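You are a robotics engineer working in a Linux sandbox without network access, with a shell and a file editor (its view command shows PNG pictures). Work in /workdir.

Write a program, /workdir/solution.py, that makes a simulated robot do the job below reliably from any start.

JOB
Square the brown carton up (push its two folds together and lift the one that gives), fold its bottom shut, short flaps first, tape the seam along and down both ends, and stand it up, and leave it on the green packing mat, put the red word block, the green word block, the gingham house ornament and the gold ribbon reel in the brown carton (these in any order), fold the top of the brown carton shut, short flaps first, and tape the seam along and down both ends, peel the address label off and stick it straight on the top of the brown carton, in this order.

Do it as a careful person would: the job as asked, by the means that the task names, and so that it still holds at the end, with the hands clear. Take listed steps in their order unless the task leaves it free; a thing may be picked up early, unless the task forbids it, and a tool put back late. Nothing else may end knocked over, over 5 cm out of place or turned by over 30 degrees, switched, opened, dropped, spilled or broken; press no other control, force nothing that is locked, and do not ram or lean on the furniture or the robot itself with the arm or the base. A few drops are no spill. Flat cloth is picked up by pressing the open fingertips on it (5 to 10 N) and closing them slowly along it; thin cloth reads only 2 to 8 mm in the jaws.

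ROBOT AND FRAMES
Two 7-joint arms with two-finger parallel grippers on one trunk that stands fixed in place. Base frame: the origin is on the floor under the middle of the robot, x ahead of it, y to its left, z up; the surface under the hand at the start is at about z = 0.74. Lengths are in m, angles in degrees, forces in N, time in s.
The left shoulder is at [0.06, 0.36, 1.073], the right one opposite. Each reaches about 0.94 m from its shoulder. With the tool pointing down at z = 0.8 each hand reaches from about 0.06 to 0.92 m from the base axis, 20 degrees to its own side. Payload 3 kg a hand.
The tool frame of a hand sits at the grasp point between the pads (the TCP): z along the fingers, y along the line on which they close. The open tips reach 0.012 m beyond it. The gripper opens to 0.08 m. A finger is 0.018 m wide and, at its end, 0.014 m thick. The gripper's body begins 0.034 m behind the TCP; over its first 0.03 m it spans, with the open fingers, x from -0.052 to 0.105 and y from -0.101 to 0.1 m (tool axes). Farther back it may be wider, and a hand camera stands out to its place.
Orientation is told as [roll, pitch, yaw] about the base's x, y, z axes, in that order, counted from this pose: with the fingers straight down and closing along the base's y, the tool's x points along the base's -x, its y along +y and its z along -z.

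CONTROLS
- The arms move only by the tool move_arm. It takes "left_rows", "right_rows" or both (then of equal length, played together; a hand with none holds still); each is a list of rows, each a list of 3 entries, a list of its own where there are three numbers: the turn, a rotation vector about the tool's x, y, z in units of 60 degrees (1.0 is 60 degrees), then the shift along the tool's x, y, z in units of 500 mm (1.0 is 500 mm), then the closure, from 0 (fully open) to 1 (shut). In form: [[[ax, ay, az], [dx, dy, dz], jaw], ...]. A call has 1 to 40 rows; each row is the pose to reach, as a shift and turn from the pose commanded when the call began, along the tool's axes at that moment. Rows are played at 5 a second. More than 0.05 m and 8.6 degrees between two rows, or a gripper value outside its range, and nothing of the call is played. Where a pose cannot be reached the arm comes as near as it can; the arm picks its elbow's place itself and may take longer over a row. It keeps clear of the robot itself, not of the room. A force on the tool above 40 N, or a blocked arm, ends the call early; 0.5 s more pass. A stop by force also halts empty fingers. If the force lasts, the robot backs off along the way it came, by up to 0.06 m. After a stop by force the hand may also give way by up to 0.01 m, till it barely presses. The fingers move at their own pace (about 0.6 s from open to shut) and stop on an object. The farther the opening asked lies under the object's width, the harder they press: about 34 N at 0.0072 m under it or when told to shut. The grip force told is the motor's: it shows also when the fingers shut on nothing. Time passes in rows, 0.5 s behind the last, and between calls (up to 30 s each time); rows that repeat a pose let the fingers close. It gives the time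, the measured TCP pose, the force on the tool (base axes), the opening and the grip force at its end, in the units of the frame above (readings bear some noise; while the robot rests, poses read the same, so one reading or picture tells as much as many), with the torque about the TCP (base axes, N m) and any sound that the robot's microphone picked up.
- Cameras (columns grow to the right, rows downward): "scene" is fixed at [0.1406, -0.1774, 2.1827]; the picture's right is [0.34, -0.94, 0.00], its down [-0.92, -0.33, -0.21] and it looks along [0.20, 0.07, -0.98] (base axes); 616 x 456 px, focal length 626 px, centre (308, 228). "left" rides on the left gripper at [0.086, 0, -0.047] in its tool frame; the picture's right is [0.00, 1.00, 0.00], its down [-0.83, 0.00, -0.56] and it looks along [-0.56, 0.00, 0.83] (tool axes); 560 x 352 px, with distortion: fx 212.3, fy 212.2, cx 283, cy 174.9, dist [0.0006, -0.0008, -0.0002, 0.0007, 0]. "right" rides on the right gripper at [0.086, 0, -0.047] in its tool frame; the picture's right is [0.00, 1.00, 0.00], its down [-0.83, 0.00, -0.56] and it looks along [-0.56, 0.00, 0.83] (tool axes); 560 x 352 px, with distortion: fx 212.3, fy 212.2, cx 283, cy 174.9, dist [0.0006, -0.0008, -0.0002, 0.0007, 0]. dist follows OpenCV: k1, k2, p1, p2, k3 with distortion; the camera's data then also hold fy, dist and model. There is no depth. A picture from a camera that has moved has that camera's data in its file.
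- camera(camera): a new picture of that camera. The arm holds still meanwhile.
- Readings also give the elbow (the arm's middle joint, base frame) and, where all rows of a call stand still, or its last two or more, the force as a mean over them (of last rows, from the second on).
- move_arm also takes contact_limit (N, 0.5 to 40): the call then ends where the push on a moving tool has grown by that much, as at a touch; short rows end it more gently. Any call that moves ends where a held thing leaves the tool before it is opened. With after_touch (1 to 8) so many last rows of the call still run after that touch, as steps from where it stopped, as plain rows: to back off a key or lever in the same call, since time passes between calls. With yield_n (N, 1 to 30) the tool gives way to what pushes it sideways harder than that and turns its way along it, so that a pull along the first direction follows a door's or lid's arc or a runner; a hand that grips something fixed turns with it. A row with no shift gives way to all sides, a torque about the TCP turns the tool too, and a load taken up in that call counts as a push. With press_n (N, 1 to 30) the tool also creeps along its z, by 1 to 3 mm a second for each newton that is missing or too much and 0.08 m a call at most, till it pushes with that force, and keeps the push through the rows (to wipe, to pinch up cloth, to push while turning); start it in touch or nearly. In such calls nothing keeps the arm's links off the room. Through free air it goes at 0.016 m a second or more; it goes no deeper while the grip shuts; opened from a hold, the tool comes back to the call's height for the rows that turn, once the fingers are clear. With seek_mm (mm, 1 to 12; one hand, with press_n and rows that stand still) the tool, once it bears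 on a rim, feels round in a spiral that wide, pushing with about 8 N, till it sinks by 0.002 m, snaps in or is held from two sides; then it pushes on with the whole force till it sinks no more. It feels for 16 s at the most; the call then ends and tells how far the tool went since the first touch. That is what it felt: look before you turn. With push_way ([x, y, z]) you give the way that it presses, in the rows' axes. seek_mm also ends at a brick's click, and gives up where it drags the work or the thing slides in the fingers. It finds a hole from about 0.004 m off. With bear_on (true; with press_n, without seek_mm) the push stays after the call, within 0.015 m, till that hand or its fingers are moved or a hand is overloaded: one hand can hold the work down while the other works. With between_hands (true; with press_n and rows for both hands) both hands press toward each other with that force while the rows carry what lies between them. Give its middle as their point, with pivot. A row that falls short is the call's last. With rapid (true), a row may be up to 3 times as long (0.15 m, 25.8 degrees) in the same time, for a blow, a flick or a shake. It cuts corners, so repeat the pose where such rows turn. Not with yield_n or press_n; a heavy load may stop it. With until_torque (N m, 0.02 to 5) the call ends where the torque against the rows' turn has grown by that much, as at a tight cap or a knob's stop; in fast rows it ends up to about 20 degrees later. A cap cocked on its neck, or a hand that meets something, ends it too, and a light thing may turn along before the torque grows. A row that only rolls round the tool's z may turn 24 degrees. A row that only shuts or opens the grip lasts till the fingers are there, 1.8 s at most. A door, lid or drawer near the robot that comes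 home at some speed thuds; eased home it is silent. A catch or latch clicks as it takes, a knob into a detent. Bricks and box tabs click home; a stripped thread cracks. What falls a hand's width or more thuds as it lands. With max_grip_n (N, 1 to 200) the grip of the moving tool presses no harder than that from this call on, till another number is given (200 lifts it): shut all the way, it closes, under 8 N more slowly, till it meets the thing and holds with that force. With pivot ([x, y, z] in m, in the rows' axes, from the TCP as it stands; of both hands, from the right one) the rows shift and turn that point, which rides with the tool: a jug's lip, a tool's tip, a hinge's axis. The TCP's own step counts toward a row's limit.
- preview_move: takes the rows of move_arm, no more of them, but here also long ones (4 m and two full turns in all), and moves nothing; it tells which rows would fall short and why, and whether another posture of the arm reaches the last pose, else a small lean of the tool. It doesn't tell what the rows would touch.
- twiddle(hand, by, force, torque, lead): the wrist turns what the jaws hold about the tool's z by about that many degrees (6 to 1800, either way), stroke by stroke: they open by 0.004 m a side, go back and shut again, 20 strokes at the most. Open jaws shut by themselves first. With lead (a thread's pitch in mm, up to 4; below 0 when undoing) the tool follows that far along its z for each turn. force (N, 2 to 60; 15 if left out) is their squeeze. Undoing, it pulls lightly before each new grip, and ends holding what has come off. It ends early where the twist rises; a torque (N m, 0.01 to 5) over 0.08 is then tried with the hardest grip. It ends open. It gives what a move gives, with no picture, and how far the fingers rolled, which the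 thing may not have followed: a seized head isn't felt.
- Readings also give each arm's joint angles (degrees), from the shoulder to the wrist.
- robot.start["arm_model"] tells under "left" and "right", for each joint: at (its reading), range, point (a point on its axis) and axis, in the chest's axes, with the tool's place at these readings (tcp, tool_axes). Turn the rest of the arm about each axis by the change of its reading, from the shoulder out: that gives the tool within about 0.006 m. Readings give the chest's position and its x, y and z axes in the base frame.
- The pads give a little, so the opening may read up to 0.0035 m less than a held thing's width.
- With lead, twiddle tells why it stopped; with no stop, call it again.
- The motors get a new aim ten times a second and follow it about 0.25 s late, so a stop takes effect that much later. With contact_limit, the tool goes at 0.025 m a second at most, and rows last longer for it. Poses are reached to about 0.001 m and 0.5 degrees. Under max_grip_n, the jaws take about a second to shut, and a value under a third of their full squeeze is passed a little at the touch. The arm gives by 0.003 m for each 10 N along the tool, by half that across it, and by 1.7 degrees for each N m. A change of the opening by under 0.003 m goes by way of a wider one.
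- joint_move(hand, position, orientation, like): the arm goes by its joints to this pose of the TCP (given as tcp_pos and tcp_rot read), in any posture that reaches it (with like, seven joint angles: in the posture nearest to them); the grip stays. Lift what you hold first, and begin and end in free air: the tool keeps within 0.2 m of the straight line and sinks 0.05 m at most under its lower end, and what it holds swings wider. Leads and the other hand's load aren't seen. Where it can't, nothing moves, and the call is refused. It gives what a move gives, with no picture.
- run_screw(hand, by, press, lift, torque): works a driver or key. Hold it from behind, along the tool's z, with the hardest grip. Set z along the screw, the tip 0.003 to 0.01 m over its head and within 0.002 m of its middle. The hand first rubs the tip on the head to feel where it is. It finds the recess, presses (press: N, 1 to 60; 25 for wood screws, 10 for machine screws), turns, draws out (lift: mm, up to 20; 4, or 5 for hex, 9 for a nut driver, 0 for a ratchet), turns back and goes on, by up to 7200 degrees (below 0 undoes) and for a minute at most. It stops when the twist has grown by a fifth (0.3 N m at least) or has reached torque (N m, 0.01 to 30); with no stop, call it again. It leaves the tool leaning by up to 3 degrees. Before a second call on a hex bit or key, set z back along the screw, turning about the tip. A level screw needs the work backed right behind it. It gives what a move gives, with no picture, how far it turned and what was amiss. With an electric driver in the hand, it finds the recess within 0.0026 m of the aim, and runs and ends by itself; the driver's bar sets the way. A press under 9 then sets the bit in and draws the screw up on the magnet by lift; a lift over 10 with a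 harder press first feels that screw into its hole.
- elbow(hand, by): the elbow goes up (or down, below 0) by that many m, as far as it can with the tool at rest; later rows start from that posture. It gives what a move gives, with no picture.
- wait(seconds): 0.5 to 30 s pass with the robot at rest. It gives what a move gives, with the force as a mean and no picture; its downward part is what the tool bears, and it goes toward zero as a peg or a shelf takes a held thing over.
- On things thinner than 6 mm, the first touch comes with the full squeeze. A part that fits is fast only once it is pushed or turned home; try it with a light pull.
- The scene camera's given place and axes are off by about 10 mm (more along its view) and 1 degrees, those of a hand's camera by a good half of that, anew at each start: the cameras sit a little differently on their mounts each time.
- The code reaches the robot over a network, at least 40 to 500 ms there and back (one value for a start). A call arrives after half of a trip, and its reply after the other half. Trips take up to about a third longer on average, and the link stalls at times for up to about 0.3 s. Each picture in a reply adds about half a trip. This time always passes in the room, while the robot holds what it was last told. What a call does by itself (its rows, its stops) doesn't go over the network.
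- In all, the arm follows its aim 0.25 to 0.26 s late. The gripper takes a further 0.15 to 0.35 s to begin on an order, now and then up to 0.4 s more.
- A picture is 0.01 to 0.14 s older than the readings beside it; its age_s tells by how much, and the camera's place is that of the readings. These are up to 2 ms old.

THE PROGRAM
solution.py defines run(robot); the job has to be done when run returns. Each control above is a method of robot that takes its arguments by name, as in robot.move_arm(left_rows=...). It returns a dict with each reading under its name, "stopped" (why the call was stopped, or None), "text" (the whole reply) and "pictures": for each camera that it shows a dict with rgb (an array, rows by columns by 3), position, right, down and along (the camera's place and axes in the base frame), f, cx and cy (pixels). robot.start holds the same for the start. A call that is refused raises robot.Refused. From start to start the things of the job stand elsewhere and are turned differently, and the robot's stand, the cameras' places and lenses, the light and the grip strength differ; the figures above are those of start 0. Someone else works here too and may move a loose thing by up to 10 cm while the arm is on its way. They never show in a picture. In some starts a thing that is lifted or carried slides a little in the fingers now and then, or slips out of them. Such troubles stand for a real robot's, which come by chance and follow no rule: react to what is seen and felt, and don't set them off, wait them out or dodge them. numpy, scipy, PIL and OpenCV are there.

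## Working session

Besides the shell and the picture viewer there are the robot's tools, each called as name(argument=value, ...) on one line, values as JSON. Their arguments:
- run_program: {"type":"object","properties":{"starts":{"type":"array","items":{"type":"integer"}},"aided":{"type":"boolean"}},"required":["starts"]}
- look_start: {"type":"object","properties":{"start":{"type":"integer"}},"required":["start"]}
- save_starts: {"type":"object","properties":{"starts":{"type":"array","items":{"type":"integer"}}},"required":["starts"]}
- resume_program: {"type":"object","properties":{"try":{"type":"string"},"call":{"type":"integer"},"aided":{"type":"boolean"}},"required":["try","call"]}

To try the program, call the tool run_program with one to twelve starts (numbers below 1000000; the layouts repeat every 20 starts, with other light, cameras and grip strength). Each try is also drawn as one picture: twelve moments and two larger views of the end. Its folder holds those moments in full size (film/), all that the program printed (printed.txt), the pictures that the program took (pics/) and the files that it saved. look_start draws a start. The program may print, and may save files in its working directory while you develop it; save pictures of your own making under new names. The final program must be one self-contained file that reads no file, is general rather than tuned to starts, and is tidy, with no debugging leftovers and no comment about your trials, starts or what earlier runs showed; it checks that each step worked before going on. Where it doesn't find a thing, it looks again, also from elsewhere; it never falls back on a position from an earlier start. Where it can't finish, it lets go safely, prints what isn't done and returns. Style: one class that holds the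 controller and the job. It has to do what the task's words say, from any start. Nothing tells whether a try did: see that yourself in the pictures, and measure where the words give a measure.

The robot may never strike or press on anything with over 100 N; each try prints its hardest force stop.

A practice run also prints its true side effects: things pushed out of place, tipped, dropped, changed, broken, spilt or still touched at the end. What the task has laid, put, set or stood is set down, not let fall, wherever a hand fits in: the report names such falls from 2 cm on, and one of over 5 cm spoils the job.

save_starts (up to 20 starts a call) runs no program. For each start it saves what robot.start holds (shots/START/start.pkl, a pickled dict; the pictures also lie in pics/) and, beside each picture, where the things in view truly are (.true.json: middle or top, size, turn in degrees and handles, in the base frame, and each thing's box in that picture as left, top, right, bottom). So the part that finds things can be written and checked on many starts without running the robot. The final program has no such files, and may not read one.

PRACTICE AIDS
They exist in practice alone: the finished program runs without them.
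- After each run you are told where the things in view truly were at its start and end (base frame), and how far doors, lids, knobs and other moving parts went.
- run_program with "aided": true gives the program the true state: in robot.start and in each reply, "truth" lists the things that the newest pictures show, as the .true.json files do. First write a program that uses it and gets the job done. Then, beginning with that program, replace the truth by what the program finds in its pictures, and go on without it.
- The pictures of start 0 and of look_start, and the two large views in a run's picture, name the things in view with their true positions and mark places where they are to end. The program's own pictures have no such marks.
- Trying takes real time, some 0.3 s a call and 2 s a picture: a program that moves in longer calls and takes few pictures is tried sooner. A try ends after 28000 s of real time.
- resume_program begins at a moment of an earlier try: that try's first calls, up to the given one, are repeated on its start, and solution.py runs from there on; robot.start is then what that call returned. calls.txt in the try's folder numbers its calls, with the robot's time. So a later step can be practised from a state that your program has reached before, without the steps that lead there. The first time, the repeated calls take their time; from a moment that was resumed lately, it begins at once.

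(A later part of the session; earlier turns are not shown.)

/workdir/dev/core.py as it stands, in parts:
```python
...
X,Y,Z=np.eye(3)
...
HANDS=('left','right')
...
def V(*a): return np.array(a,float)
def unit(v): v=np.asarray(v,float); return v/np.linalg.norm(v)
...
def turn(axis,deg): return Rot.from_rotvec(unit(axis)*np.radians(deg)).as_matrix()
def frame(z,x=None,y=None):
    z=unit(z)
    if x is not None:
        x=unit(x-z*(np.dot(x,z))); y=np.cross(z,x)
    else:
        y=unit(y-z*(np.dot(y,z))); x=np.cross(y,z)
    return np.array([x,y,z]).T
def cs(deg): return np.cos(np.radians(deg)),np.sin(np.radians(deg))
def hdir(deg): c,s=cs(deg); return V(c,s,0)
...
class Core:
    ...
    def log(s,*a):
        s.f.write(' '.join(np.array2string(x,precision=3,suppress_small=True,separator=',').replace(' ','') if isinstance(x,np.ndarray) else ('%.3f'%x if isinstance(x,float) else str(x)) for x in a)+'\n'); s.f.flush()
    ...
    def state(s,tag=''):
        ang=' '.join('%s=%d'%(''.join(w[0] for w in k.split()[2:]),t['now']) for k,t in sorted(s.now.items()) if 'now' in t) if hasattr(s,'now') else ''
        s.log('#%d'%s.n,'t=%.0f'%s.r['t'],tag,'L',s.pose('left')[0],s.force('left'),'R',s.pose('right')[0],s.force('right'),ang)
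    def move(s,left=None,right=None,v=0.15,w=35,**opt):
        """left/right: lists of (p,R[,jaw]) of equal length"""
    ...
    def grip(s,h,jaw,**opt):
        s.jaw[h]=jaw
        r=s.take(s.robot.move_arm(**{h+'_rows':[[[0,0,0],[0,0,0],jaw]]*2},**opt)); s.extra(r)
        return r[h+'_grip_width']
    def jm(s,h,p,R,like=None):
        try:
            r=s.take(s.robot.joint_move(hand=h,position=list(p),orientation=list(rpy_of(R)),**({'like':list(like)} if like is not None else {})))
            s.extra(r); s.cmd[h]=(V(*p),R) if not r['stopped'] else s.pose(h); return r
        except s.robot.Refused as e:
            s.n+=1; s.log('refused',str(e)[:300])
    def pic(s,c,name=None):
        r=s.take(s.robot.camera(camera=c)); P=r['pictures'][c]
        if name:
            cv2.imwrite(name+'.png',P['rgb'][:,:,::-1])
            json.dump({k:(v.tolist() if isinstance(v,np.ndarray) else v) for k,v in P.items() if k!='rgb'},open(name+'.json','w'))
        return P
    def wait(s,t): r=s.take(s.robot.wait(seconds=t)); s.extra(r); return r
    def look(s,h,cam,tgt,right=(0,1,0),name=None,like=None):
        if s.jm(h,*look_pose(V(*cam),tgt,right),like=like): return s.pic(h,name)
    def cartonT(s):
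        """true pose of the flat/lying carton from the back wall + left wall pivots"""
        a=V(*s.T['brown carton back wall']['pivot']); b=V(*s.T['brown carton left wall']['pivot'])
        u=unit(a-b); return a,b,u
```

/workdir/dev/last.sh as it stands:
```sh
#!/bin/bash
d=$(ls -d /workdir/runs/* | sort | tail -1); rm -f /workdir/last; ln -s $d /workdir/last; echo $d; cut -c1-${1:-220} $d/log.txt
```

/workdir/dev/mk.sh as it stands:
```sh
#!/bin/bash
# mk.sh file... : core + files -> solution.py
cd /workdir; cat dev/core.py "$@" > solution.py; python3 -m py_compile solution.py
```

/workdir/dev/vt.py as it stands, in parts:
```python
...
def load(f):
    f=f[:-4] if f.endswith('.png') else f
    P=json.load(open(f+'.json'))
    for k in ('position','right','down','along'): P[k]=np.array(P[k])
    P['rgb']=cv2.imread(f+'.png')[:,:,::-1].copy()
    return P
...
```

```bash
cd /workdir; dev/last.sh | sed 's/bbf.*//'
```

```text
/workdir/runs/007_start0
#1 t=38  L [0.452,-0.004,0.755] [-0.9,14.1,0.9] R [0.48,-0.393,0.759] [0.9,-13.3,1.5] 
#3 [0.48,-0.393,0.762] [-1.48,14.06,0.47] [1.06,-13.71,-0.45] [0.48, -0.383, 0.752] [0.464, -0.163, 0.75] 2.000
#5 [0.48,-0.393,0.765] [-1.35,14.05,0.25] [1.35,-13.8,-0.23] [0.48, -0.383, 0.755] [0.464, -0.163, 0.752] 2.100
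#7 [0.48,-0.393,0.768] [-1.26,14.24,0.26] [1.21,-14.13,-0.38] [0.48, -0.383, 0.759] [0.464, -0.163, 0.753] 2.100
#9 [0.481,-0.392,0.772] [-1.57,15.25,0.44] [0.88,-15.35,0.7] [0.481, -0.381, 0.763] [0.464, -0.162, 0.763] 7.300
#11 [0.481,-0.391,0.777] [-1.73,17.13,1.02] [1.03,-17.5,1.6] [0.482, -0.38, 0.768] [0.465, -0.161, 0.768] 9.200
#13 [0.48,-0.389,0.782] [-1.48,17.68,1.1] [1.61,-18.71,2.12] [0.481, -0.379, 0.773] [0.464, -0.159, 0.773] 11.100
#15 [0.48,-0.389,0.786] [-1.8,18.8,0.93] [1.14,-19.22,2.23] [0.48, -0.378, 0.776] [0.464, -0.158, 0.776] 12.600
#17 [0.48,-0.387,0.79] [-1.9,19.59,1.32] [1.93,-21.05,3.47] [0.48, -0.376, 0.78] [0.464, -0.157, 0.781] 14.200
#19 [0.481,-0.385,0.795] [-2.06,20.51,1.24] [1.14,-22.02,4.15] [0.481, -0.375, 0.785] [0.464, -0.155, 0.785] 16.000
#21 [0.48,-0.384,0.799] [-1.92,22.09,1.6] [2.9,-23.91,5.23] [0.481, -0.373, 0.789] [0.464, -0.153, 0.79] 17.800
#23 [0.48,-0.38,0.809] [-1.96,22.62,1.53] [2.55,-21.21,6.26] [0.48, -0.369, 0.799] [0.464, -0.15, 0.799] 21.700
#25 [0.48,-0.376,0.819] [-1.88,22.79,1.52] [1.15,-21.61,8.51] [0.48, -0.365, 0.809] [0.463, -0.146, 0.809] 25.700
#27 [0.48,-0.371,0.829] [-2.36,22.6,1.46] [1.09,-19.52,9.25] [0.48, -0.36, 0.819] [0.463, -0.141, 0.819] 30.200
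#29 [0.479,-0.366,0.838] [-2.24,21.69,0.89] [1.01,-18.93,9.95] [0.48, -0.355, 0.827] [0.463, -0.136, 0.827] 33.900
#31 [0.479,-0.359,0.847] [-1.67,21.33,0.6] [2.02,-17.5,11.43] [0.479, -0.348, 0.837] [0.462, -0.129, 0.837] 38.500
#33 [0.478,-0.353,0.855] [-1.71,21.43,0.31] [2.27,-18.48,13.77] [0.479, -0.342, 0.845] [0.462, -0.122, 0.845] 42.500
#35 [0.477,-0.345,0.863] [-1.16,21.,-0.15] [3.32,-17.02,15.12] [0.477, -0.334, 0.853] [0.461, -0.115, 0.853] 46.700
  short right 0.006 [7.4, 1.6, -5.2, 152.2, 21.6, 28.0, 68.9]
#37 [0.477,-0.338,0.87] [-1.88,20.64,-0.38] [0.68,-16.85,16.92] [0.477, -0.327, 0.86] [0.46, -0.107, 0.86] 50.900
  short right 0.006 [7.9, 0.5, -4.8, 152.3, 21.0, 28.8, 70.5]
#39 [0.477,-0.329,0.876] [-2.31,20.14,-0.72] [-0.66,-16.31,19.28] [0.477, -0.318, 0.866] [0.46, -0.099, 0.867] 55.000
  short right 0.007 [8.5, -0.6, -4.2, 152.4, 20.5, 29.5, 72.3]
#41 [0.476,-0.32,0.882] [-2.16,20.14,-0.98] [0.23,-15.06,21.6] [0.476, -0.308, 0.873] [0.459, -0.089, 0.873] 59.500
```

```bash
cd /workdir; cat > dev/e3.py <<'EOF'
def run(robot):
    c=Core(robot); c.wait(0.5)
    a,b,u=c.cartonT(); u[2]=0; u=unit(u); v=np.cross(Z,u)
    L,W=0.22,0.15
    th=c.T['brown carton left wall']['now']; cc,ss=cs(th)
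    A=a-W*(u*cc+Z*ss); c.log('A',A)
    def st(tag=''):
        r=c.wait(0.5)
        c.log('#%d'%c.n,tag,c.pose('right')[0],V(*r['left_mean force']),V(*r['right_mean force']),c.T['brown carton left wall']['pivot'],c.T['brown carton left wall']['now'])
    def pose(th,r,t,off=0.004):
        cc,ss=cs(th); tip=A+r*(u*cc+Z*ss)+off*(u*ss-Z*cc)
        ct,st_=cs(t); R=frame(-u*st_-Z*ct,x=-u)
        return tip-R@V(0.009,0,0.012),R
    c.move(right=pose(60,0.153,40),v=0.02,w=15); st()
    c.move(right=[pose(58,0.145,45),pose(58,0.13,50)],v=0.02,w=15); st()
    for th in (50,40,30): c.move(right=pose(th,0.13,50),v=0.05); st(th)
    for th in (45,60,75,90): c.move(right=pose(th,0.13,50 if th<70 else 35),v=0.05); st(th)
    c.pic('scene','s0')
    for th in (80,70,60,50): c.move(right=pose(th,0.13,50 if th<70 else 35),v=0.05); st(th)
EOF
dev/mk.sh dev/e3.py
```

```text
(no output)
```

resume_program(try="runs/007_start0", call=65, aided=true)

```text
start 0: the program ran to its end; ended at 130 s after 28 calls; force stops 5, the hardest at 50 N; side effects: order right is still touched; order back is still touched; order left is still touched; picture: runs/008_start0/film.png
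truly, at the start (base frame, m): green packing mat top [0.466, -0.185, 0.74], turned -90.0 degrees; red word block middle [0.48, 0.197, 0.758], turned 6.0 degrees; brown carton inside top [0.416, -0.161, 0.818], turned -80.0 degrees; green word block middle [0.363, 0.28, 0.758], turned -130.0 degrees; gingham house ornament middle [0.381, 0.039, 0.751], turned -166.0 degrees; gold ribbon reel middle [0.38, 0.152, 0.754], turned 53.0 degrees; address label middle [0.611, 0.14, 0.815], turned -110.0 degrees; label feeder middle [0.647, 0.127, 0.777], turned -110.0 degrees; brown carton back top flap middle [0.574, -0.286, 0.751], turned to 0.0 degrees (shut 90.0, open 0.0); brown carton back wall middle [0.486, -0.301, 0.751], turned to 178.0 degrees (shut 90.0, open 0.0); red tape gun middle [0.491, -0.519, 0.769], turned 24.0 degrees; brown carton back bottom flap middle [0.399, -0.316, 0.751], turned to 0.0 degrees (shut 90.0, open 0.0); brown carton front top flap middle [0.548, -0.138, 0.742], turned to 0.0 degrees (shut 90.0, open 0.0); carton leaflet middle [0.868, -0.276, 0.873], turned -83.0 degrees; brown carton left top flap middle [0.538, -0.104, 0.748], turned to 0.0 degrees (shut 90.0, open 0.0); brown carton left wall middle [0.454, -0.119, 0.748], turned to 2.0 degrees (shut 90.0, open 0.0)
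truly, at the end (base frame, m): brown carton middle [0.463, -0.101, 0.742], turned -86.0 degrees; red word block middle [0.48, 0.197, 0.758], turned 6.0 degrees; brown carton inside top [0.419, -0.104, 0.818], turned -86.0 degrees; green word block middle [0.363, 0.28, 0.758], turned -130.0 degrees; gingham house ornament middle [0.381, 0.039, 0.751], turned -166.0 degrees; address label middle [0.611, 0.14, 0.815], turned -110.0 degrees; brown carton left wall middle [0.459, -0.046, 0.794], turned to 41.1 degrees (shut 90.0, open 0.0); brown carton right wall middle [0.475, -0.268, 0.792], turned to 41.1 degrees (shut 90.0, open 0.0); brown carton left bottom flap middle [0.374, -0.052, 0.794], turned to 0.0 degrees (shut 90.0, open 0.0); brown carton left top flap middle [0.544, -0.04, 0.794], turned to 0.0 degrees (shut 90.0, open 0.0); brown carton right bottom flap middle [0.39, -0.274, 0.791], turned to -0.0 degrees (shut 90.0, open 0.0); brown carton right top flap middle [0.56, -0.262, 0.791], turned to -0.0 degrees (shut 90.0, open 0.0); brown carton back wall middle [0.471, -0.213, 0.844], turned to 138.9 degrees (shut 90.0, open 0.0); brown carton front bottom flap middle [0.374, -0.107, 0.742], turned to 0.2 degrees (shut 90.0, open 0.0); brown carton front top flap middle [0.552, -0.095, 0.742], turned to 0.2 degrees (shut 90.0, open 0.0); brown carton back bottom flap middle [0.382, -0.22, 0.844], turned to 0.0 degrees (shut 90.0, open 0.0)
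truly, parts that move: brown carton back top flap turns from 90 (shut) to 0 (open) degrees: 0 at the start, 0 to 0 on the way, 0 at the end; brown carton back wall turns from 90 (shut) to 0 (open) degrees: 178 at the start, 110 to 178 on the way, 138.9 at the end; brown carton back bottom flap turns from 90 (shut) to 0 (open) degrees: 0 at the start, 0 to 0 on the way, 0 at the end; brown carton front top flap turns from 90 (shut) to 0 (open) degrees: 0 at the start, 0 to 0.2 on the way, 0.2 at the end; brown carton left top flap turns from 90 (shut) to 0 (open) degrees: 0 at the start, 0 to 0 on the way, 0 at the end; brown carton left wall turns from 90 (shut) to 0 (open) degrees: 2 at the start, 2 to 70 on the way, 41.1 at the end; brown carton left bottom flap turns from 90 (shut) to 0 (open) degrees: 0 at the start, 0 to 0 on the way, 0 at the end; brown carton front bottom flap turns from 90 (shut) to 0 (open) degrees: 0 at the start, 0 to 0.2 on the way, 0.2 at the end
```

```bash
cd /workdir; dev/last.sh | sed 's/bbf.*//'
```

```text
/workdir/runs/008_start0
A [0.47,-0.232,0.744]
#3  [0.477,-0.327,0.875] [-1.03,14.52,-1.29] [0.21,-10.61,12.94] [0.459, -0.093, 0.873] 59.000
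  #4 stopped in row 5 (right hand): passed its limit at 45 N (the readings are from after the stop) 
#5  [0.479,-0.337,0.869] [-0.31,2.83,-1.09] [0.28,-2.76,2.21] [0.46, -0.103, 0.865] 54.100
  short right 0.018 [-4.8, 15.3, -9.4, 139.5, 58.1, 63.2, 25.9]
#7 50 [0.481,-0.347,0.852] [-1.95,17.12,2.45] [1.35,-26.75,24.71] [0.462, -0.113, 0.851] 45.800
  short right 0.016 [-6.0, 19.0, -10.0, 137.6, 57.9, 63.4, 23.6]
#9 40 [0.482,-0.363,0.833] [-1.82,18.59,3.77] [1.74,-26.94,18.44] [0.463, -0.129, 0.832] 36.100
  short right 0.015 [-7.0, 22.8, -10.2, 135.7, 58.4, 63.1, 21.0]
#11 30 [0.483,-0.375,0.811] [-1.87,20.35,4.49] [1.58,-26.18,12.73] [0.464, -0.141, 0.81] 26.300
  short right 0.015 [-5.5, 17.3, -9.6, 138.5, 57.9, 63.1, 24.9]
#13 45 [0.481,-0.355,0.842] [-2.14,22.31,4.08] [-0.22,-27.59,20.87] [0.463, -0.121, 0.841] 40.300
  #14 stopped in row 4 (right hand): passed its limit at 41 N (the readings are from after the stop) 
#15 60 [0.481,-0.342,0.855] [-1.13,4.68,0.7] [0.03,-3.76,2.33] [0.462, -0.108, 0.854] 47.000
  #16 stopped in row 7 (right hand): passed its limit at 43 N (the readings are from after the stop) 
#17 75 [0.479,-0.309,0.88] [-0.33,4.32,0.48] [0.87,-4.72,2.39] [0.46, -0.075, 0.875] 61.300
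  #18 stopped in row 5 (right hand): passed its limit at 50 N (the readings are from after the stop) 
#19 90 [0.477,-0.287,0.891] [-1.72,8.51,4.01] [-0.18,-7.33,2.27] [0.459, -0.053, 0.884] 69.800
  #21 stopped in row 2 (right hand): passed its limit at 43 N (the readings are from after the stop) 
#22 80 [0.478,-0.284,0.891] [-1.36,5.54,2.03] [-0.28,-5.71,2.73] [0.459, -0.051, 0.885] 70.000
  short right 0.012 [3.2, 4.5, -4.8, 146.5, 52.7, 46.5, 40.9]
#24 70 [0.479,-0.302,0.878] [-0.62,5.38,2.09] [1.75,-15.26,22.95] [0.461, -0.069, 0.873] 59.700
  short right 0.008 [-3.3, 12.8, -7.4, 141.4, 60.0, 61.6, 27.5]
#26 60 [0.479,-0.321,0.861] [-0.86,9.06,3.37] [3.14,-13.53,14.82] [0.462, -0.086, 0.86] 50.700
#28 50 [0.48,-0.338,0.843] [-0.59,8.11,3.07] [2.55,-9.72,7.72] [0.463, -0.104, 0.842] 41.100
```

```bash
cd /workdir; cat > dev/e3.py <<'EOF'
def run(robot):
    c=Core(robot); c.wait(0.5)
    a,b,u=c.cartonT(); u[2]=0; u=unit(u); v=np.cross(Z,u)
    def st(tag='',t=1.0):
        r=c.wait(t)
        c.log('#%d'%c.n,tag,c.pose('right')[0],V(*r['left_mean force']),V(*r['right_mean force']),c.T['brown carton left wall']['pivot'],c.T['brown carton left wall']['now'])
    p,R=c.cmd['right']; d=u*0.5+Z*0.86
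    for k in (0.004,0.007,0.010,0.012,0.014,0.017,0.02):
        c.move(right=(p+d*k,R)); st(k)
    c.move(right=(p+d*0.1,R)); st(); st('',10)
    c.pic('scene','s0')
EOF
dev/mk.sh dev/e3.py
```

```text
(no output)
```

resume_program(try="runs/007_start0", call=65, aided=true)

```text
start 0: the program ran to its end; ended at 125 s after 19 calls; force stops 0; side effects: none; picture: runs/009_start0/film.png
truly, at the start (base frame, m): green packing mat top [0.466, -0.185, 0.74], turned -90.0 degrees; red word block middle [0.48, 0.197, 0.758], turned 6.0 degrees; brown carton inside top [0.416, -0.161, 0.818], turned -80.0 degrees; green word block middle [0.363, 0.28, 0.758], turned -130.0 degrees; gingham house ornament middle [0.381, 0.039, 0.751], turned -166.0 degrees; gold ribbon reel middle [0.38, 0.152, 0.754], turned 53.0 degrees; address label middle [0.611, 0.14, 0.815], turned -110.0 degrees; label feeder middle [0.647, 0.127, 0.777], turned -110.0 degrees; brown carton back top flap middle [0.574, -0.286, 0.751], turned to 0.0 degrees (shut 90.0, open 0.0); brown carton back wall middle [0.486, -0.301, 0.751], turned to 178.0 degrees (shut 90.0, open 0.0); red tape gun middle [0.491, -0.519, 0.769], turned 24.0 degrees; brown carton back bottom flap middle [0.399, -0.316, 0.751], turned to 0.0 degrees (shut 90.0, open 0.0); brown carton front top flap middle [0.548, -0.138, 0.742], turned to 0.0 degrees (shut 90.0, open 0.0); carton leaflet middle [0.868, -0.276, 0.873], turned -83.0 degrees; brown carton left top flap middle [0.538, -0.104, 0.748], turned to 0.0 degrees (shut 90.0, open 0.0); brown carton left wall middle [0.454, -0.119, 0.748], turned to 2.0 degrees (shut 90.0, open 0.0)
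truly, at the end (base frame, m): brown carton middle [0.461, -0.136, 0.742], turned -86.0 degrees; red word block middle [0.48, 0.197, 0.758], turned 6.0 degrees; brown carton inside top [0.417, -0.139, 0.818], turned -86.0 degrees; green word block middle [0.363, 0.28, 0.758], turned -130.0 degrees; gingham house ornament middle [0.381, 0.039, 0.751], turned -166.0 degrees; address label middle [0.611, 0.14, 0.815], turned -110.0 degrees; brown carton left wall middle [0.458, -0.095, 0.772], turned to 20.9 degrees (shut 90.0, open 0.0); brown carton left bottom flap middle [0.374, -0.102, 0.772], turned to 0.0 degrees (shut 90.0, open 0.0); brown carton left top flap middle [0.543, -0.089, 0.772], turned to 0.0 degrees (shut 90.0, open 0.0); brown carton front bottom flap middle [0.373, -0.142, 0.742], turned to 0.1 degrees (shut 90.0, open 0.0); brown carton front top flap middle [0.55, -0.129, 0.742], turned to 0.1 degrees (shut 90.0, open 0.0); brown carton back wall middle [0.472, -0.275, 0.799], turned to 159.1 degrees (shut 90.0, open 0.0); brown carton back bottom flap middle [0.383, -0.282, 0.799], turned to 0.0 degrees (shut 90.0, open 0.0); brown carton back top flap middle [0.56, -0.269, 0.799], turned to 0.0 degrees (shut 90.0, open 0.0); brown carton right bottom flap middle [0.39, -0.322, 0.769], turned to -0.0 degrees (shut 90.0, open 0.0); red tape gun middle [0.492, -0.521, 0.769], turned 24.0 degrees
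truly, parts that move: brown carton back top flap turns from 90 (shut) to 0 (open) degrees: 0 at the start, 0 to 0 on the way, 0 at the end; brown carton back wall turns from 90 (shut) to 0 (open) degrees: 178 at the start, 118.5 to 178 on the way, 159.1 at the end; brown carton back bottom flap turns from 90 (shut) to 0 (open) degrees: 0 at the start, 0 to 0 on the way, 0 at the end; brown carton front top flap turns from 90 (shut) to 0 (open) degrees: 0 at the start, 0 to 0.1 on the way, 0.1 at the end; brown carton left top flap turns from 90 (shut) to 0 (open) degrees: 0 at the start, 0 to 0 on the way, 0 at the end; brown carton left wall turns from 90 (shut) to 0 (open) degrees: 2 at the start, 2 to 61.5 on the way, 20.9 at the end; brown carton left bottom flap turns from 90 (shut) to 0 (open) degrees: 0 at the start, 0 to 0 on the way, 0 at the end; brown carton right bottom flap turns from 90 (shut) to 0 (open) degrees: -0 at the start, -0 to -0 on the way, -0 at the end
```

```bash
cd /workdir; dev/last.sh | sed 's/bbf.*//'
```

```text
/workdir/runs/009_start0
#3 0.004 [0.476,-0.321,0.883] [-1.33,15.01,-1.47] [1.04,-10.62,14.31] [0.459, -0.09, 0.874] 60.000
#5 0.007 [0.476,-0.322,0.884] [-0.85,9.53,-1.19] [1.26,-6.79,8.94] [0.459, -0.091, 0.875] 60.900
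  short right 0.007 [8.2, -1.3, -4.4, 152.7, 19.9, 30.1, 72.3]
#7 0.010 [0.474,-0.323,0.885] [-0.3,6.07,-1.42] [1.02,-5.07,5.57] [0.458, -0.092, 0.876] 61.200
  short right 0.008 [8.1, -1.4, -4.5, 152.6, 19.7, 30.4, 72.3]
#9 0.012 [0.474,-0.324,0.885] [-0.26,2.75,-1.24] [0.37,-2.72,1.49] [0.458, -0.093, 0.877] 61.500
  short right 0.009 [8.1, -1.5, -4.5, 152.5, 19.5, 30.6, 72.4]
#11 0.014 [0.475,-0.323,0.887] [-0.29,2.07,-1.27] [0.17,-2.02,0.43] [0.459, -0.093, 0.877] 61.500
  short right 0.009 [7.9, -1.9, -4.6, 152.4, 19.2, 31.0, 72.5]
#13 0.017 [0.475,-0.325,0.889] [-0.11,1.58,-1.03] [0.01,-1.24,0.03] [0.459, -0.095, 0.877] 60.300
  short right 0.010 [7.8, -2.3, -4.7, 152.5, 18.9, 31.4, 72.5]
#15 0.020 [0.474,-0.326,0.891] [-0.05,1.55,-1.] [0.29,-1.88,0.14] [0.459, -0.096, 0.876] 58.800
  short right 0.011 [3.6, -11.7, -7.4, 150.0, 12.2, 43.7, 73.1]
#17  [0.476,-0.367,0.959] [-0.13,-0.08,-0.12] [-0.17,-0.06,-0.24] [0.463, -0.166, 0.797] 20.900
#18  [0.476,-0.367,0.959] [0.,0.06,0.12] [-0.02,0.03,0.01] [0.463, -0.166, 0.797] 20.900
```

```bash
cd /workdir; cat > dev/e3.py <<'EOF'
def run(robot):
    c=Core(robot); c.wait(0.5)
    a,b,u=c.cartonT(); u[2]=0; u=unit(u); v=np.cross(Z,u)
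    def TH(): return c.T['brown carton left wall']['now']
    def st(tag='',t=0.5):
        r=c.wait(t)
        c.log('#%d'%c.n,tag,c.pose('right')[0],V(*r['left_mean force']),V(*r['right_mean force']),c.T['brown carton left wall']['pivot'],TH())
    p,R=c.cmd['right']; d=u*0.5+Z*0.86
    c.move(right=(p+d*0.005,R)); st()
    pl,Rl=c.cmd['left']; tip=pl+Rl@V(-0.009,0,0.012)
    R2=turn(v,-17)@Rl
    c.log(Rl[:,2],R2[:,2])
    c.move(left=(tip+Z*0.002-R2@V(-0.009,0,0.012),R2),w=10); st()
    def step(dth,tilt=0):
        th=TH(); p,R=c.cmd['right']; tip=p+R@V(0.009,0,0.012)
        r0=u*cs(th)[0]+Z*cs(th)[1]; r1=u*cs(th+dth)[0]+Z*cs(th+dth)[1]
        f=V(*c.r['right_mean force'])@r0
        tip=tip+0.153*(r1-r0)+r1*(f-12)*0.0003
        R=turn(v,tilt)@R
        c.move(right=(tip-R@V(0.009,0,0.012),R),v=0.04); st()
    for i in range(3): step(5)
    pl,Rl=c.cmd['left']
    c.move(left=[(pl-u*0.01+Z*0.003,Rl),(pl-u*0.12+Z*0.1,Rl),(pl-u*0.3+Z*0.2,Rl)],v=0.1); st('left off')
    for i in range(11): step(5)
    p,R=c.cmd['right']
    c.move(right=(p+Z*0.1,R),v=0.05); st('',2)
    c.pic('scene','s0')
EOF
dev/mk.sh dev/e3.py
```

```text
(no output)
```

resume_program(try="runs/007_start0", call=65, aided=true)

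```text
start 0: the program ran to its end; ended at 146 s after 38 calls; force stops 0; side effects: none; picture: runs/010_start0/film.png
truly, at the start (base frame, m): green packing mat top [0.466, -0.185, 0.74], turned -90.0 degrees; red word block middle [0.48, 0.197, 0.758], turned 6.0 degrees; brown carton inside top [0.416, -0.161, 0.818], turned -80.0 degrees; green word block middle [0.363, 0.28, 0.758], turned -130.0 degrees; gingham house ornament middle [0.381, 0.039, 0.751], turned -166.0 degrees; gold ribbon reel middle [0.38, 0.152, 0.754], turned 53.0 degrees; address label middle [0.611, 0.14, 0.815], turned -110.0 degrees; label feeder middle [0.647, 0.127, 0.777], turned -110.0 degrees; brown carton back top flap middle [0.574, -0.286, 0.751], turned to 0.0 degrees (shut 90.0, open 0.0); brown carton back wall middle [0.486, -0.301, 0.751], turned to 178.0 degrees (shut 90.0, open 0.0); red tape gun middle [0.491, -0.519, 0.769], turned 24.0 degrees; brown carton back bottom flap middle [0.399, -0.316, 0.751], turned to 0.0 degrees (shut 90.0, open 0.0); brown carton front top flap middle [0.548, -0.138, 0.742], turned to 0.0 degrees (shut 90.0, open 0.0); carton leaflet middle [0.868, -0.276, 0.873], turned -83.0 degrees; brown carton left top flap middle [0.538, -0.104, 0.748], turned to 0.0 degrees (shut 90.0, open 0.0); brown carton left wall middle [0.454, -0.119, 0.748], turned to 2.0 degrees (shut 90.0, open 0.0)
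truly, at the end (base frame, m): brown carton middle [0.46, -0.117, 0.742], turned -86.0 degrees; red word block middle [0.48, 0.197, 0.758], turned 6.0 degrees; green word block middle [0.363, 0.28, 0.758], turned -130.0 degrees; gingham house ornament middle [0.381, 0.039, 0.751], turned -166.0 degrees; gold ribbon reel middle [0.38, 0.152, 0.754], turned 53.0 degrees; address label middle [0.611, 0.14, 0.815], turned -110.0 degrees; brown carton back wall middle [0.46, -0.116, 0.895], turned to 89.7 degrees (shut 90.0, open 0.0); brown carton back bottom flap middle [0.371, -0.122, 0.895], turned to 0.0 degrees (shut 90.0, open 0.0); brown carton back top flap middle [0.549, -0.109, 0.895], turned to 0.0 degrees (shut 90.0, open 0.0); brown carton left wall middle [0.452, -0.005, 0.819], turned to 90.3 degrees (shut 90.0, open 0.0); brown carton left bottom flap middle [0.367, -0.011, 0.819], turned to 0.0 degrees (shut 90.0, open 0.0); brown carton left top flap middle [0.537, 0.001, 0.819], turned to 0.0 degrees (shut 90.0, open 0.0); brown carton front bottom flap middle [0.371, -0.123, 0.742], turned to 0.1 degrees (shut 90.0, open 0.0); brown carton front top flap middle [0.549, -0.11, 0.742], turned to 0.1 degrees (shut 90.0, open 0.0); label feeder middle [0.647, 0.127, 0.777], turned -110.0 degrees; red tape gun middle [0.492, -0.521, 0.769], turned 24.0 degrees
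truly, parts that move: brown carton back top flap turns from 90 (shut) to 0 (open) degrees: 0 at the start, 0 to 0 on the way, 0 at the end; brown carton back wall turns from 90 (shut) to 0 (open) degrees: 178 at the start, 45 to 178 on the way, 89.7 at the end; brown carton back bottom flap turns from 90 (shut) to 0 (open) degrees: 0 at the start, 0 to 0 on the way, 0 at the end; brown carton front top flap turns from 90 (shut) to 0 (open) degrees: 0 at the start, 0 to 0.1 on the way, 0.1 at the end; brown carton left top flap turns from 90 (shut) to 0 (open) degrees: 0 at the start, 0 to 0 on the way, 0 at the end; brown carton left wall turns from 90 (shut) to 0 (open) degrees: 2 at the start, 2 to 135 on the way, 90.3 at the end; brown carton left bottom flap turns from 90 (shut) to 0 (open) degrees: 0 at the start, 0 to 0 on the way, 0 at the end; brown carton right bottom flap turns from 90 (shut) to 0 (open) degrees: -0 at the start, -0 to -0 on the way, -0 at the end
```

```bash
cd /workdir; dev/last.sh | sed 's/bbf.*//' | grep -v short
```

```text
/workdir/runs/010_start0
#3  [0.475,-0.322,0.884] [-1.17,12.71,-1.53] [1.04,-9.35,12.43] [0.459, -0.091, 0.875] 60.300
[0.008,-0.163,-0.987] [0.03,-0.444,-0.896]
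#5  [0.475,-0.322,0.884] [-3.12,11.21,3.2] [0.81,-8.85,12.98] [0.459, -0.091, 0.879] 61.800
#7  [0.474,-0.309,0.89] [-2.56,11.01,3.57] [1.26,-7.91,13.43] [0.458, -0.079, 0.886] 67.200
#9  [0.473,-0.297,0.895] [-2.49,10.53,3.25] [1.33,-5.81,11.47] [0.457, -0.066, 0.891] 72.500
#11  [0.472,-0.284,0.9] [-2.09,9.37,3.27] [0.21,-4.84,13.25] [0.456, -0.053, 0.895] 78.100
#13 left off [0.472,-0.284,0.899] [-0.09,0.16,0.01] [0.55,-4.02,12.11] [0.455, -0.053, 0.889] 76.100
#15  [0.471,-0.27,0.902] [-0.33,0.01,-0.03] [1.54,-2.97,12.22] [0.454, -0.039, 0.892] 81.600
#17  [0.47,-0.256,0.904] [0.05,0.02,-0.28] [-0.45,-2.55,13.31] [0.453, -0.025, 0.893] 86.900
#19  [0.469,-0.241,0.904] [0.09,0.04,-0.05] [1.67,-1.01,9.51] [0.452, -0.011, 0.894] 92.400
#21  [0.467,-0.228,0.903] [0.23,0.01,0.29] [3.21,0.1,11.59] [0.451, 0.003, 0.892] 97.400
#23  [0.467,-0.214,0.901] [-0.02,-0.06,-0.35] [-2.43,1.86,15.35] [0.45, 0.017, 0.89] 103.000
#25  [0.465,-0.2,0.898] [0.15,-0.03,-0.06] [-1.04,2.43,12.1] [0.448, 0.03, 0.886] 108.300
#27  [0.464,-0.188,0.893] [0.15,-0.2,0.21] [0.1,4.63,14.58] [0.447, 0.042, 0.881] 113.300
#29  [0.464,-0.176,0.886] [-0.26,-0.36,-0.19] [-0.93,3.43,8.72] [0.447, 0.055, 0.873] 120.200
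#31  [0.462,-0.166,0.876] [-0.09,-0.2,-0.07] [0.44,1.63,3.74] [0.445, 0.064, 0.863] 126.900
#33  [0.463,-0.158,0.866] [0.15,-0.36,0.05] [-0.68,0.92,1.85] [0.445, 0.073, 0.853] 133.300
#35  [0.464,-0.153,0.862] [-0.26,-0.28,0.16] [-1.88,-7.62,19.08] [0.446, 0.078, 0.849] 135.000
#37  [0.46,-0.152,0.954] [-0.05,0.03,-0.1] [0.06,-0.07,-0.05] [0.452, -0.006, 0.894] 90.300
```

```bash
cd /workdir
cat > dev/kin.py <<'EOF'
import numpy as np, pickle, sys
sys.path.insert(0,'/workdir/dev')
from core import *
AM=pickle.load(open('/workdir/shots/0/start.pkl','rb'))['arm_model']
CH=V(0,0,1.0729)
def rod(a,t):
    K=np.array([[0,-a[2],a[1]],[a[2],0,-a[0]],[-a[1],a[0],0]]); return np.eye(3)+np.sin(t)*K+(1-np.cos(t))*K@K
class Arm:
    def __init__(s,h):
        m=AM[h]; s.q0=np.array(m['at']); s.lo,s.hi=np.array(m['range']).T
        s.P=np.array(m['point'])+CH; s.A=np.array([unit(a) for a in m['axis']]); s.t=np.array(m['tcp'])+CH; s.R=Rot.from_matrix(np.array(m['tool_axes']).T).as_matrix()
    def fk(s,q):
        R=np.eye(3); t=np.zeros(3); P=[];A=[]
        for i in range(7):
            P.append(R@s.P[i]+t); A.append(R@s.A[i])
            Ri=rod(s.A[i],np.radians(q[i]-s.q0[i])); t=t+R@(s.P[i]-Ri@s.P[i]); R=R@Ri
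        return R@s.t+t,R@s.R,np.array(P),np.array(A)
    def ik(s,p,R,q,it=60,null=0.3):
        q=np.array(q,float); mid=(s.lo+s.hi)/2; half=(s.hi-s.lo)/2
        for k in range(it):
            t,Rr,P,A=s.fk(q)
            e=np.r_[p-t,0.3*Rot.from_matrix(R@Rr.T).as_rotvec()]
            J=np.vstack([np.cross(A,t-P).T,0.3*A.T])
            Ji=J.T@np.linalg.inv(J@J.T+1e-4*np.eye(6))
            g=-((q-mid)/half)**5*(null if k<it-8 else 0)
            dq=Ji@e+(np.eye(7)-Ji@J)@g
            dq*=min(1,0.3/(np.abs(dq).max()+1e-9))
            q=np.clip(q+np.degrees(dq),s.lo,s.hi)
        t,Rr,P,A=s.fk(q)
        err=np.linalg.norm(p-t)+0.3*np.linalg.norm(Rot.from_matrix(R@Rr.T).as_rotvec())
        return q,err,np.minimum(q-s.lo,s.hi-q).min(),P
    def sols(s,p,R,n=12,seed=0):
        rng=np.random.default_rng(seed); out=[]
        for k in range(n):
            q=s.q0+(rng.normal(size=7)*V(50,30,50,20,70,40,80) if k else 0)
            q,err,m,P=s.ik(p,R,np.clip(q,s.lo,s.hi))
            if err<0.002 and P[3][2]>0.95 and all(np.abs(q-o[0]).max()>40 for o in out): out.append((q,m,P))
        return sorted(out,key=lambda o:-o[1])
    def path(s,poses,q):
        ms=[];qs=[]
        for p,R in poses:
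            q,err,m,P=s.ik(p,R,q,it=25)
            ms.append(m if err<0.002 else -err*1000); qs.append(q)
        return np.array(ms),np.array(qs)
ARM={h:Arm(h) for h in HANDS}
EOF
cat > /tmp/k1.py <<'EOF'
import sys; sys.path.insert(0,'/workdir/dev')
from kin import *
np.set_printoptions(precision=0,suppress=True,linewidth=200)
A=ARM['right']
def gunpose(roller,t,lean,gam=21,grip=0.03):
    c,s=cs(lean); h=Z*c+t*s; gx=-h; gz=np.cross(Z,t); gy=np.cross(gz,gx)
    p=roller-gx*(0.225-grip)+gy*0.033
    cg,sg=cs(gam); z=-gz*cg+gx*sg
    return p,frame(z,x=-gx)
for cx,cy in ((0.47,-0.2),(0.47,-0.1),(0.57,-0.18)):
  for ty in (90,120,150,180,210,240):
    t=hdir(ty); res=[]
    for top in (0.915,0.842):
        c=V(cx,cy,top)
        poses=[gunpose(c-t*0.125-Z*0.04,t,0),gunpose(c-t*0.125+Z*0.01,t,0)]+[gunpose(c+t*a+Z*0.012,t,l) for a,l in ((-0.06,10),(0,20),(0.06,40),(0.12,60))]+[gunpose(c+t*0.125-Z*0.04,t,l) for l in (60,45,30)]
        best=(-999,None)
        for q,m,P in A.sols(*poses[0],n=8):
            ms,qs=A.path(poses,q)
            if ms.min()>best[0]: best=(ms.min(),qs[0],qs[5])
        res.append(best)
    print(cx,cy,ty,*['%d %s'%(b[0],b[1]) for b in res])
EOF
python3 /tmp/k1.py
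```

```text
0.47 -0.2 90 7 [  45.  -58.  -59.  167. -143.   30.  -77.] 3 [-125.   65.   99.  169. -160.   41.  -79.]
0.47 -0.2 120 16 [ 10. -20. -11. 151. 119.  31.  42.] 7 [  5. -10.  -9. 153. 128.  40.  30.]
0.47 -0.2 150 -44 [ -0.  -4.  -5. 136.  90.  58.  52.] -114 [ -4.   5.  -1. 137.  96.  58.  42.]
0.47 -0.2 180 -364 [-45.  16.  47. 117.  64.  70.  56.] -395 [ -2.  18.   1. 117.  74.  76.  46.]
0.47 -0.2 210 7 [-29.  30.  42.  99.  45.  87.  59.] 7 [-27.  37.  41. 101.  41.  81.  54.]
0.47 -0.2 240 44 [ 13.  34.   2.  82.  46. 116.  46.] 43 [ 13.  38.   3.  84.  44. 111.  41.]
0.47 -0.1 90 10 [  34.  -37.  -23.  164. -136.   28.  -48.] 9 [  28.  -24.  -12.  165. -149.   35.  -25.]
0.47 -0.1 120 3 [ -8. -19.  22. 149. 137.  28.  40.] 4 [ -0.  -9.  12. 150. 148.  35.  23.]
0.47 -0.1 150 7 [ 103.  -80.  -94.  136.  -76.   11. -190.] 1 [ -62.   59.   65.  122. -113.  -19. -145.]
0.47 -0.1 180 -348 [  5.  13.   5. 116.  78.  69.  56.] -693 [-39.  31.  55. 118.  63.  50.  53.]
0.47 -0.1 210 -30 [-19.  34.  42.  95.  47.  79.  63.] -54 [11. 33.  5. 95. 63. 87. 51.]
0.47 -0.1 240 35 [ 20.  40.   3.  72.  52. 112.  54.] 35 [ 20.  45.   4.  74.  49. 107.  48.]
0.57 -0.18 90 20 [-106.   61.  104.  152. -143.   42.  -84.] 6 [-101.   57.   93.  153. -158.   44.  -72.]
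0.57 -0.18 120 11 [  3.  -3.  -2. 134. 121.  31.  44.] 13 [ -86.   81.   80.  127. -140.   13. -125.]
0.57 -0.18 150 -64 [ -4.  12.   3. 117.  90.  55.  57.] -243 [-10.  19.   8. 117.  93.  53.  48.]
0.57 -0.18 180 -420 [ 1. 28. -1. 93. 72. 79. 60.] -673 [-2. 34.  3. 95. 72. 76. 54.]
0.57 -0.18 210 17 [  7.  45.  -2.  64.  62. 104.  62.] 18 [  6.  50.  -0.  67.  60. 100.  56.]
0.57 -0.18 240 -999 None -999 None
```

```bash
cd /workdir; sed -i 's/return p,frame(z,x=-gx)/return p,frame(z,x=gx)/; s/for ty in (90,120,150,180,210,240)/for ty in (90,135,160,180,200,225)/' /tmp/k1.py; sed -i "s/\*\['%d %s'%(b\[0\],b\[1\]) for b in res\])/*['%d %s %s'%(b[0],b[1],b[-1]) for b in res])/" /tmp/k1.py; python3 /tmp/k1.py | tr -d '.' | tr -s ' '
```

```text
047 -02 90 4 [ 51 -73 -70 169 -140 40 85] [ 86 14 -23 122 -84 73 72] 3 [ 56 -77 -89 171 -159 45 87] [103 27 -42 122 -78 63 79]
047 -02 135 5 [ 43 -17 -44 144 98 36 -132] [ 1 -87 100 157 135 5 -100] 0 [ 87 -74 -106 139 -102 -1 11] [ 108 -19 -35 169 -127 71 90]
047 -02 160 -557 [ 93 -61 -86 136 13 22 -88] [164 -68 106 174 40 118 40] -453 [ 7 10 -11 130 89 66 -136] [ 51 -89 161 174 164 11 -70]
047 -02 180 -399 [ 6 12 -9 116 73 80 -127] [-152 -99 -55 174 47 179 -149] -465 [ 1 18 -2 117 75 76 -134] [-156 -93 -128 174 -30 179 -151]
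047 -02 200 -151 [ 4 21 -1 103 63 92 -128] [ -15 -64 -46 174 28 98 -182] -143 [ 123 -65 -103 109 7 60 -101] [ 0 -73 -93 174 -14 84 -168]
047 -02 225 22 [137 -66 -99 93 3 86 -99] [ 44 -71 -84 151 2 99 -168] 22 [ 138 -71 -104 95 -1 83 -103] [ 48 -73 -96 151 -9 95 -171]
047 -01 90 4 [ 72 -69 -63 170 -135 59 97] [ 92 29 -28 103 -74 72 65] -411 [ 78 -69 -80 172 -153 65 102] [ 164 -78 -97 117 -143 136 58]
047 -01 135 15 [ 96 -74 -92 137 -120 10 42] [ 102 -13 -24 152 -116 62 80] 1 [ 32 -2 -22 143 125 41 -148] [-13 -93 109 139 128 -0 -83]
047 -01 160 -7 [ 20 2 -12 129 92 55 -127] [ 20 -88 93 168 160 22 -131] -100 [ 12 10 -4 130 98 56 -136] [ 24 -99 120 167 164 22 -109]
047 -01 180 -556 [ 11 13 -1 116 79 70 -124] [ 82 -99 7 174 135 -9 -188] -439 [ 122 -64 -100 122 14 29 -97] [-164 -99 -95 174 -58 179 -209]
047 -01 200 -360 [ 9 23 5 101 67 83 -123] [ -30 -99 18 174 91 126 -166] -826 [ 134 -68 -103 107 6 51 -97] [-150 -99 -70 174 -2 179 -183]
047 -01 225 10 [149 -70 -99 87 1 80 -94] [ 48 -70 -79 163 8 83 -167] 11 [ 41 44 -31 83 74 110 -135] [ 54 -57 -89 163 6 78 -182]
057 -018 90 18 [-68 -61 78 150 145 35 -94] [-60 -78 94 114 -4 24 27] -199 [ 79 -76 -91 154 -158 51 90] [ 164 -74 -101 115 -148 119 53]
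057 -018 135 4 [ 115 -47 -117 110 -118 -24 56] [ 107 -28 -51 158 -139 59 75] 1 [ -66 58 61 116 -103 -18 29] [ -46 31 100 160 -149 73 79]
057 -018 160 -146 [ -3 17 1 110 83 63 -122] [ 8 -69 65 174 162 41 -170] -174 [ -9 24 8 110 84 60 -129] [ 4 -51 69 174 164 51 -195]
057 -018 180 -426 [ -5 28 6 94 70 77 -119] [ 8 -99 -1 174 80 63 -152] -999 None None
057 -018 200 2 [ -3 40 10 75 59 92 -117] [ -1 -34 -26 169 55 89 -199] -2 [ 140 -75 -106 81 -0 70 -96] [ 43 -71 -94 174 -1 54 -168]
057 -018 225 -4 [ 161 -78 -100 50 -6 105 -95] [ 65 -70 -88 139 4 91 -166] 3 [ 160 -81 -104 53 -8 101 -100] [ 69 -72 -98 139 -4 88 -170]
```

```bash
cd /workdir; cat > dev/e4.py <<'EOF'
def run(robot):
    c=Core(robot)
    g=c.T['red tape gun']; h=V(*g['handles'][0])
    gx=hdir(g['yaw']); gy=np.cross(Z,gx); gam=25; grip=0.045
    R=frame(-Z*cs(gam)[0]+gx*cs(gam)[1],x=-gx); p=h+gx*grip
    G=np.array([gx,gy,Z]).T
    c.move(right=[(p+Z*0.1,R,0.3),(p,R)],v=0.2)
    c.log('w',c.grip('right',1.0),c.r['right_grip_force'])
    RG=R.T@G; PG=R.T@(h-p)+RG@V(0.225,-0.033,0)
    c.move(right=[(p+Z*0.2,R)],v=0.08)
    r=c.wait(1); c.log(r['right_mean force'],r['right_ft_torque'],c.now.get('red tape gun'))
    def gp(roller,t,lean):
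        cc,s=cs(lean); gx=-(Z*cc+t*s); gz=np.cross(Z,t); gy=np.cross(gz,gx)
        R=np.array([gx,gy,gz]).T@RG.T
        return roller-R@PG,R
    c.jm('right',*gp(V(0.56,-0.3,0.86),Y,30),like=[20,-10,-10,150,130,30,20]); c.log(c.r['right_joint angles'])
    c.pic('scene','s0')
    r=c.wait(1); c.log(r['right_mean force'],r['right_ft_torque'],c.now.get('red tape gun'))
    c.move(right=gp(V(0.56,-0.3,0.775),Y,30))
    c.move(right=gp(V(0.56,-0.3,0.755),Y,30),contact_limit=3); c.state('touch')
    c.move(right=(c.cmd['right'][0]-Z*0.001,c.cmd['right'][1]))
    z=c.cmd['right'][0][2]-gp(V(0,0,0),Y,30)[0][2]; c.log('roller z',z)
    for y in (-0.295,-0.29,-0.28,-0.26,-0.23,-0.2):
        c.move(right=gp(V(0.56,y,z),Y,30),v=0.04); r=c.wait(0.5); c.log(y,V(*r['right_mean force']),r['right_ft_torque'],r['right_grip_width'],c.T['brown carton left wall']['pivot'])
    c.look('left',(0.68,-0.12,0.92),(0.56,-0.24,0.77),(0,-1,0),'l0')
    c.log([k for k in c.now])
EOF
dev/mk.sh dev/e4.py
```

```text
(no output)
```

run_program(starts=[0], aided=true)

```text
start 0: the program ran to its end; ended at 40 s after 23 calls; force stops 0; side effects: order gun is still touched; picture: runs/011_start0/film.png
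truly, at the start (base frame, m): green packing mat top [0.466, -0.185, 0.74], turned -90.0 degrees; red word block middle [0.48, 0.197, 0.758], turned 6.0 degrees; brown carton inside top [0.416, -0.161, 0.818], turned -80.0 degrees; green word block middle [0.363, 0.28, 0.758], turned -130.0 degrees; gingham house ornament middle [0.381, 0.039, 0.751], turned -166.0 degrees; gold ribbon reel middle [0.38, 0.152, 0.754], turned 53.0 degrees; address label middle [0.611, 0.14, 0.815], turned -110.0 degrees; label feeder middle [0.647, 0.127, 0.777], turned -110.0 degrees; brown carton back top flap middle [0.574, -0.286, 0.751], turned to 0.0 degrees (shut 90.0, open 0.0); brown carton back wall middle [0.486, -0.301, 0.751], turned to 178.0 degrees (shut 90.0, open 0.0); red tape gun middle [0.491, -0.519, 0.769], turned 24.0 degrees; brown carton back bottom flap middle [0.399, -0.316, 0.751], turned to 0.0 degrees (shut 90.0, open 0.0); brown carton front top flap middle [0.548, -0.138, 0.742], turned to 0.0 degrees (shut 90.0, open 0.0); carton leaflet middle [0.868, -0.276, 0.873], turned -83.0 degrees; brown carton left top flap middle [0.538, -0.104, 0.748], turned to 0.0 degrees (shut 90.0, open 0.0); brown carton left wall middle [0.454, -0.119, 0.748], turned to 2.0 degrees (shut 90.0, open 0.0)
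truly, at the end (base frame, m): green packing mat top [0.466, -0.185, 0.74], turned -90.0 degrees; red word block middle [0.48, 0.197, 0.758], turned 6.0 degrees; brown carton inside top [0.416, -0.161, 0.819], turned -80.0 degrees; green word block middle [0.363, 0.28, 0.758], turned -130.0 degrees; gingham house ornament middle [0.381, 0.039, 0.751], turned -166.0 degrees; gold ribbon reel middle [0.38, 0.152, 0.754], turned 53.0 degrees; address label middle [0.611, 0.14, 0.815], turned -110.0 degrees; red tape gun middle [0.558, -0.18, 0.912], turned -93.0 degrees; brown carton left top flap middle [0.538, -0.104, 0.748], turned to 0.0 degrees (shut 90.0, open 0.0); brown carton front top flap middle [0.548, -0.138, 0.742], turned to 0.1 degrees (shut 90.0, open 0.0); brown carton left wall middle [0.454, -0.119, 0.748], turned to 2.0 degrees (shut 90.0, open 0.0); brown carton back top flap middle [0.574, -0.286, 0.75], turned to 0.6 degrees (shut 90.0, open 0.0); label feeder middle [0.647, 0.127, 0.777], turned -110.0 degrees; brown carton back wall middle [0.486, -0.301, 0.751], turned to 178.0 degrees (shut 90.0, open 0.0); brown carton left bottom flap middle [0.371, -0.133, 0.748], turned to 0.0 degrees (shut 90.0, open 0.0); brown carton front bottom flap middle [0.373, -0.168, 0.742], turned to -0.0 degrees (shut 90.0, open 0.0)
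truly, parts that move: brown carton back top flap turns from 90 (shut) to 0 (open) degrees: 0 at the start, 0 to 0.6 on the way, 0.6 at the end; brown carton back wall turns from 90 (shut) to 0 (open) degrees: 178 at the start, 178 to 178 on the way, 178 at the end; brown carton back bottom flap turns from 90 (shut) to 0 (open) degrees: 0 at the start, 0 to 0 on the way, 0 at the end; brown carton front top flap turns from 90 (shut) to 0 (open) degrees: 0 at the start, 0 to 0.1 on the way, 0.1 at the end; brown carton left top flap turns from 90 (shut) to 0 (open) degrees: 0 at the start, 0 to 0 on the way, 0 at the end; brown carton left wall turns from 90 (shut) to 0 (open) degrees: 2 at the start, 2 to 2 on the way, 2 at the end; brown carton front bottom flap turns from 90 (shut) to 0 (open) degrees: 0 at the start, 0 to 0 on the way, -0 at the end; brown carton left bottom flap turns from 90 (shut) to 0 (open) degrees: 0 at the start, 0 to 0 on the way, 0 at the end
```

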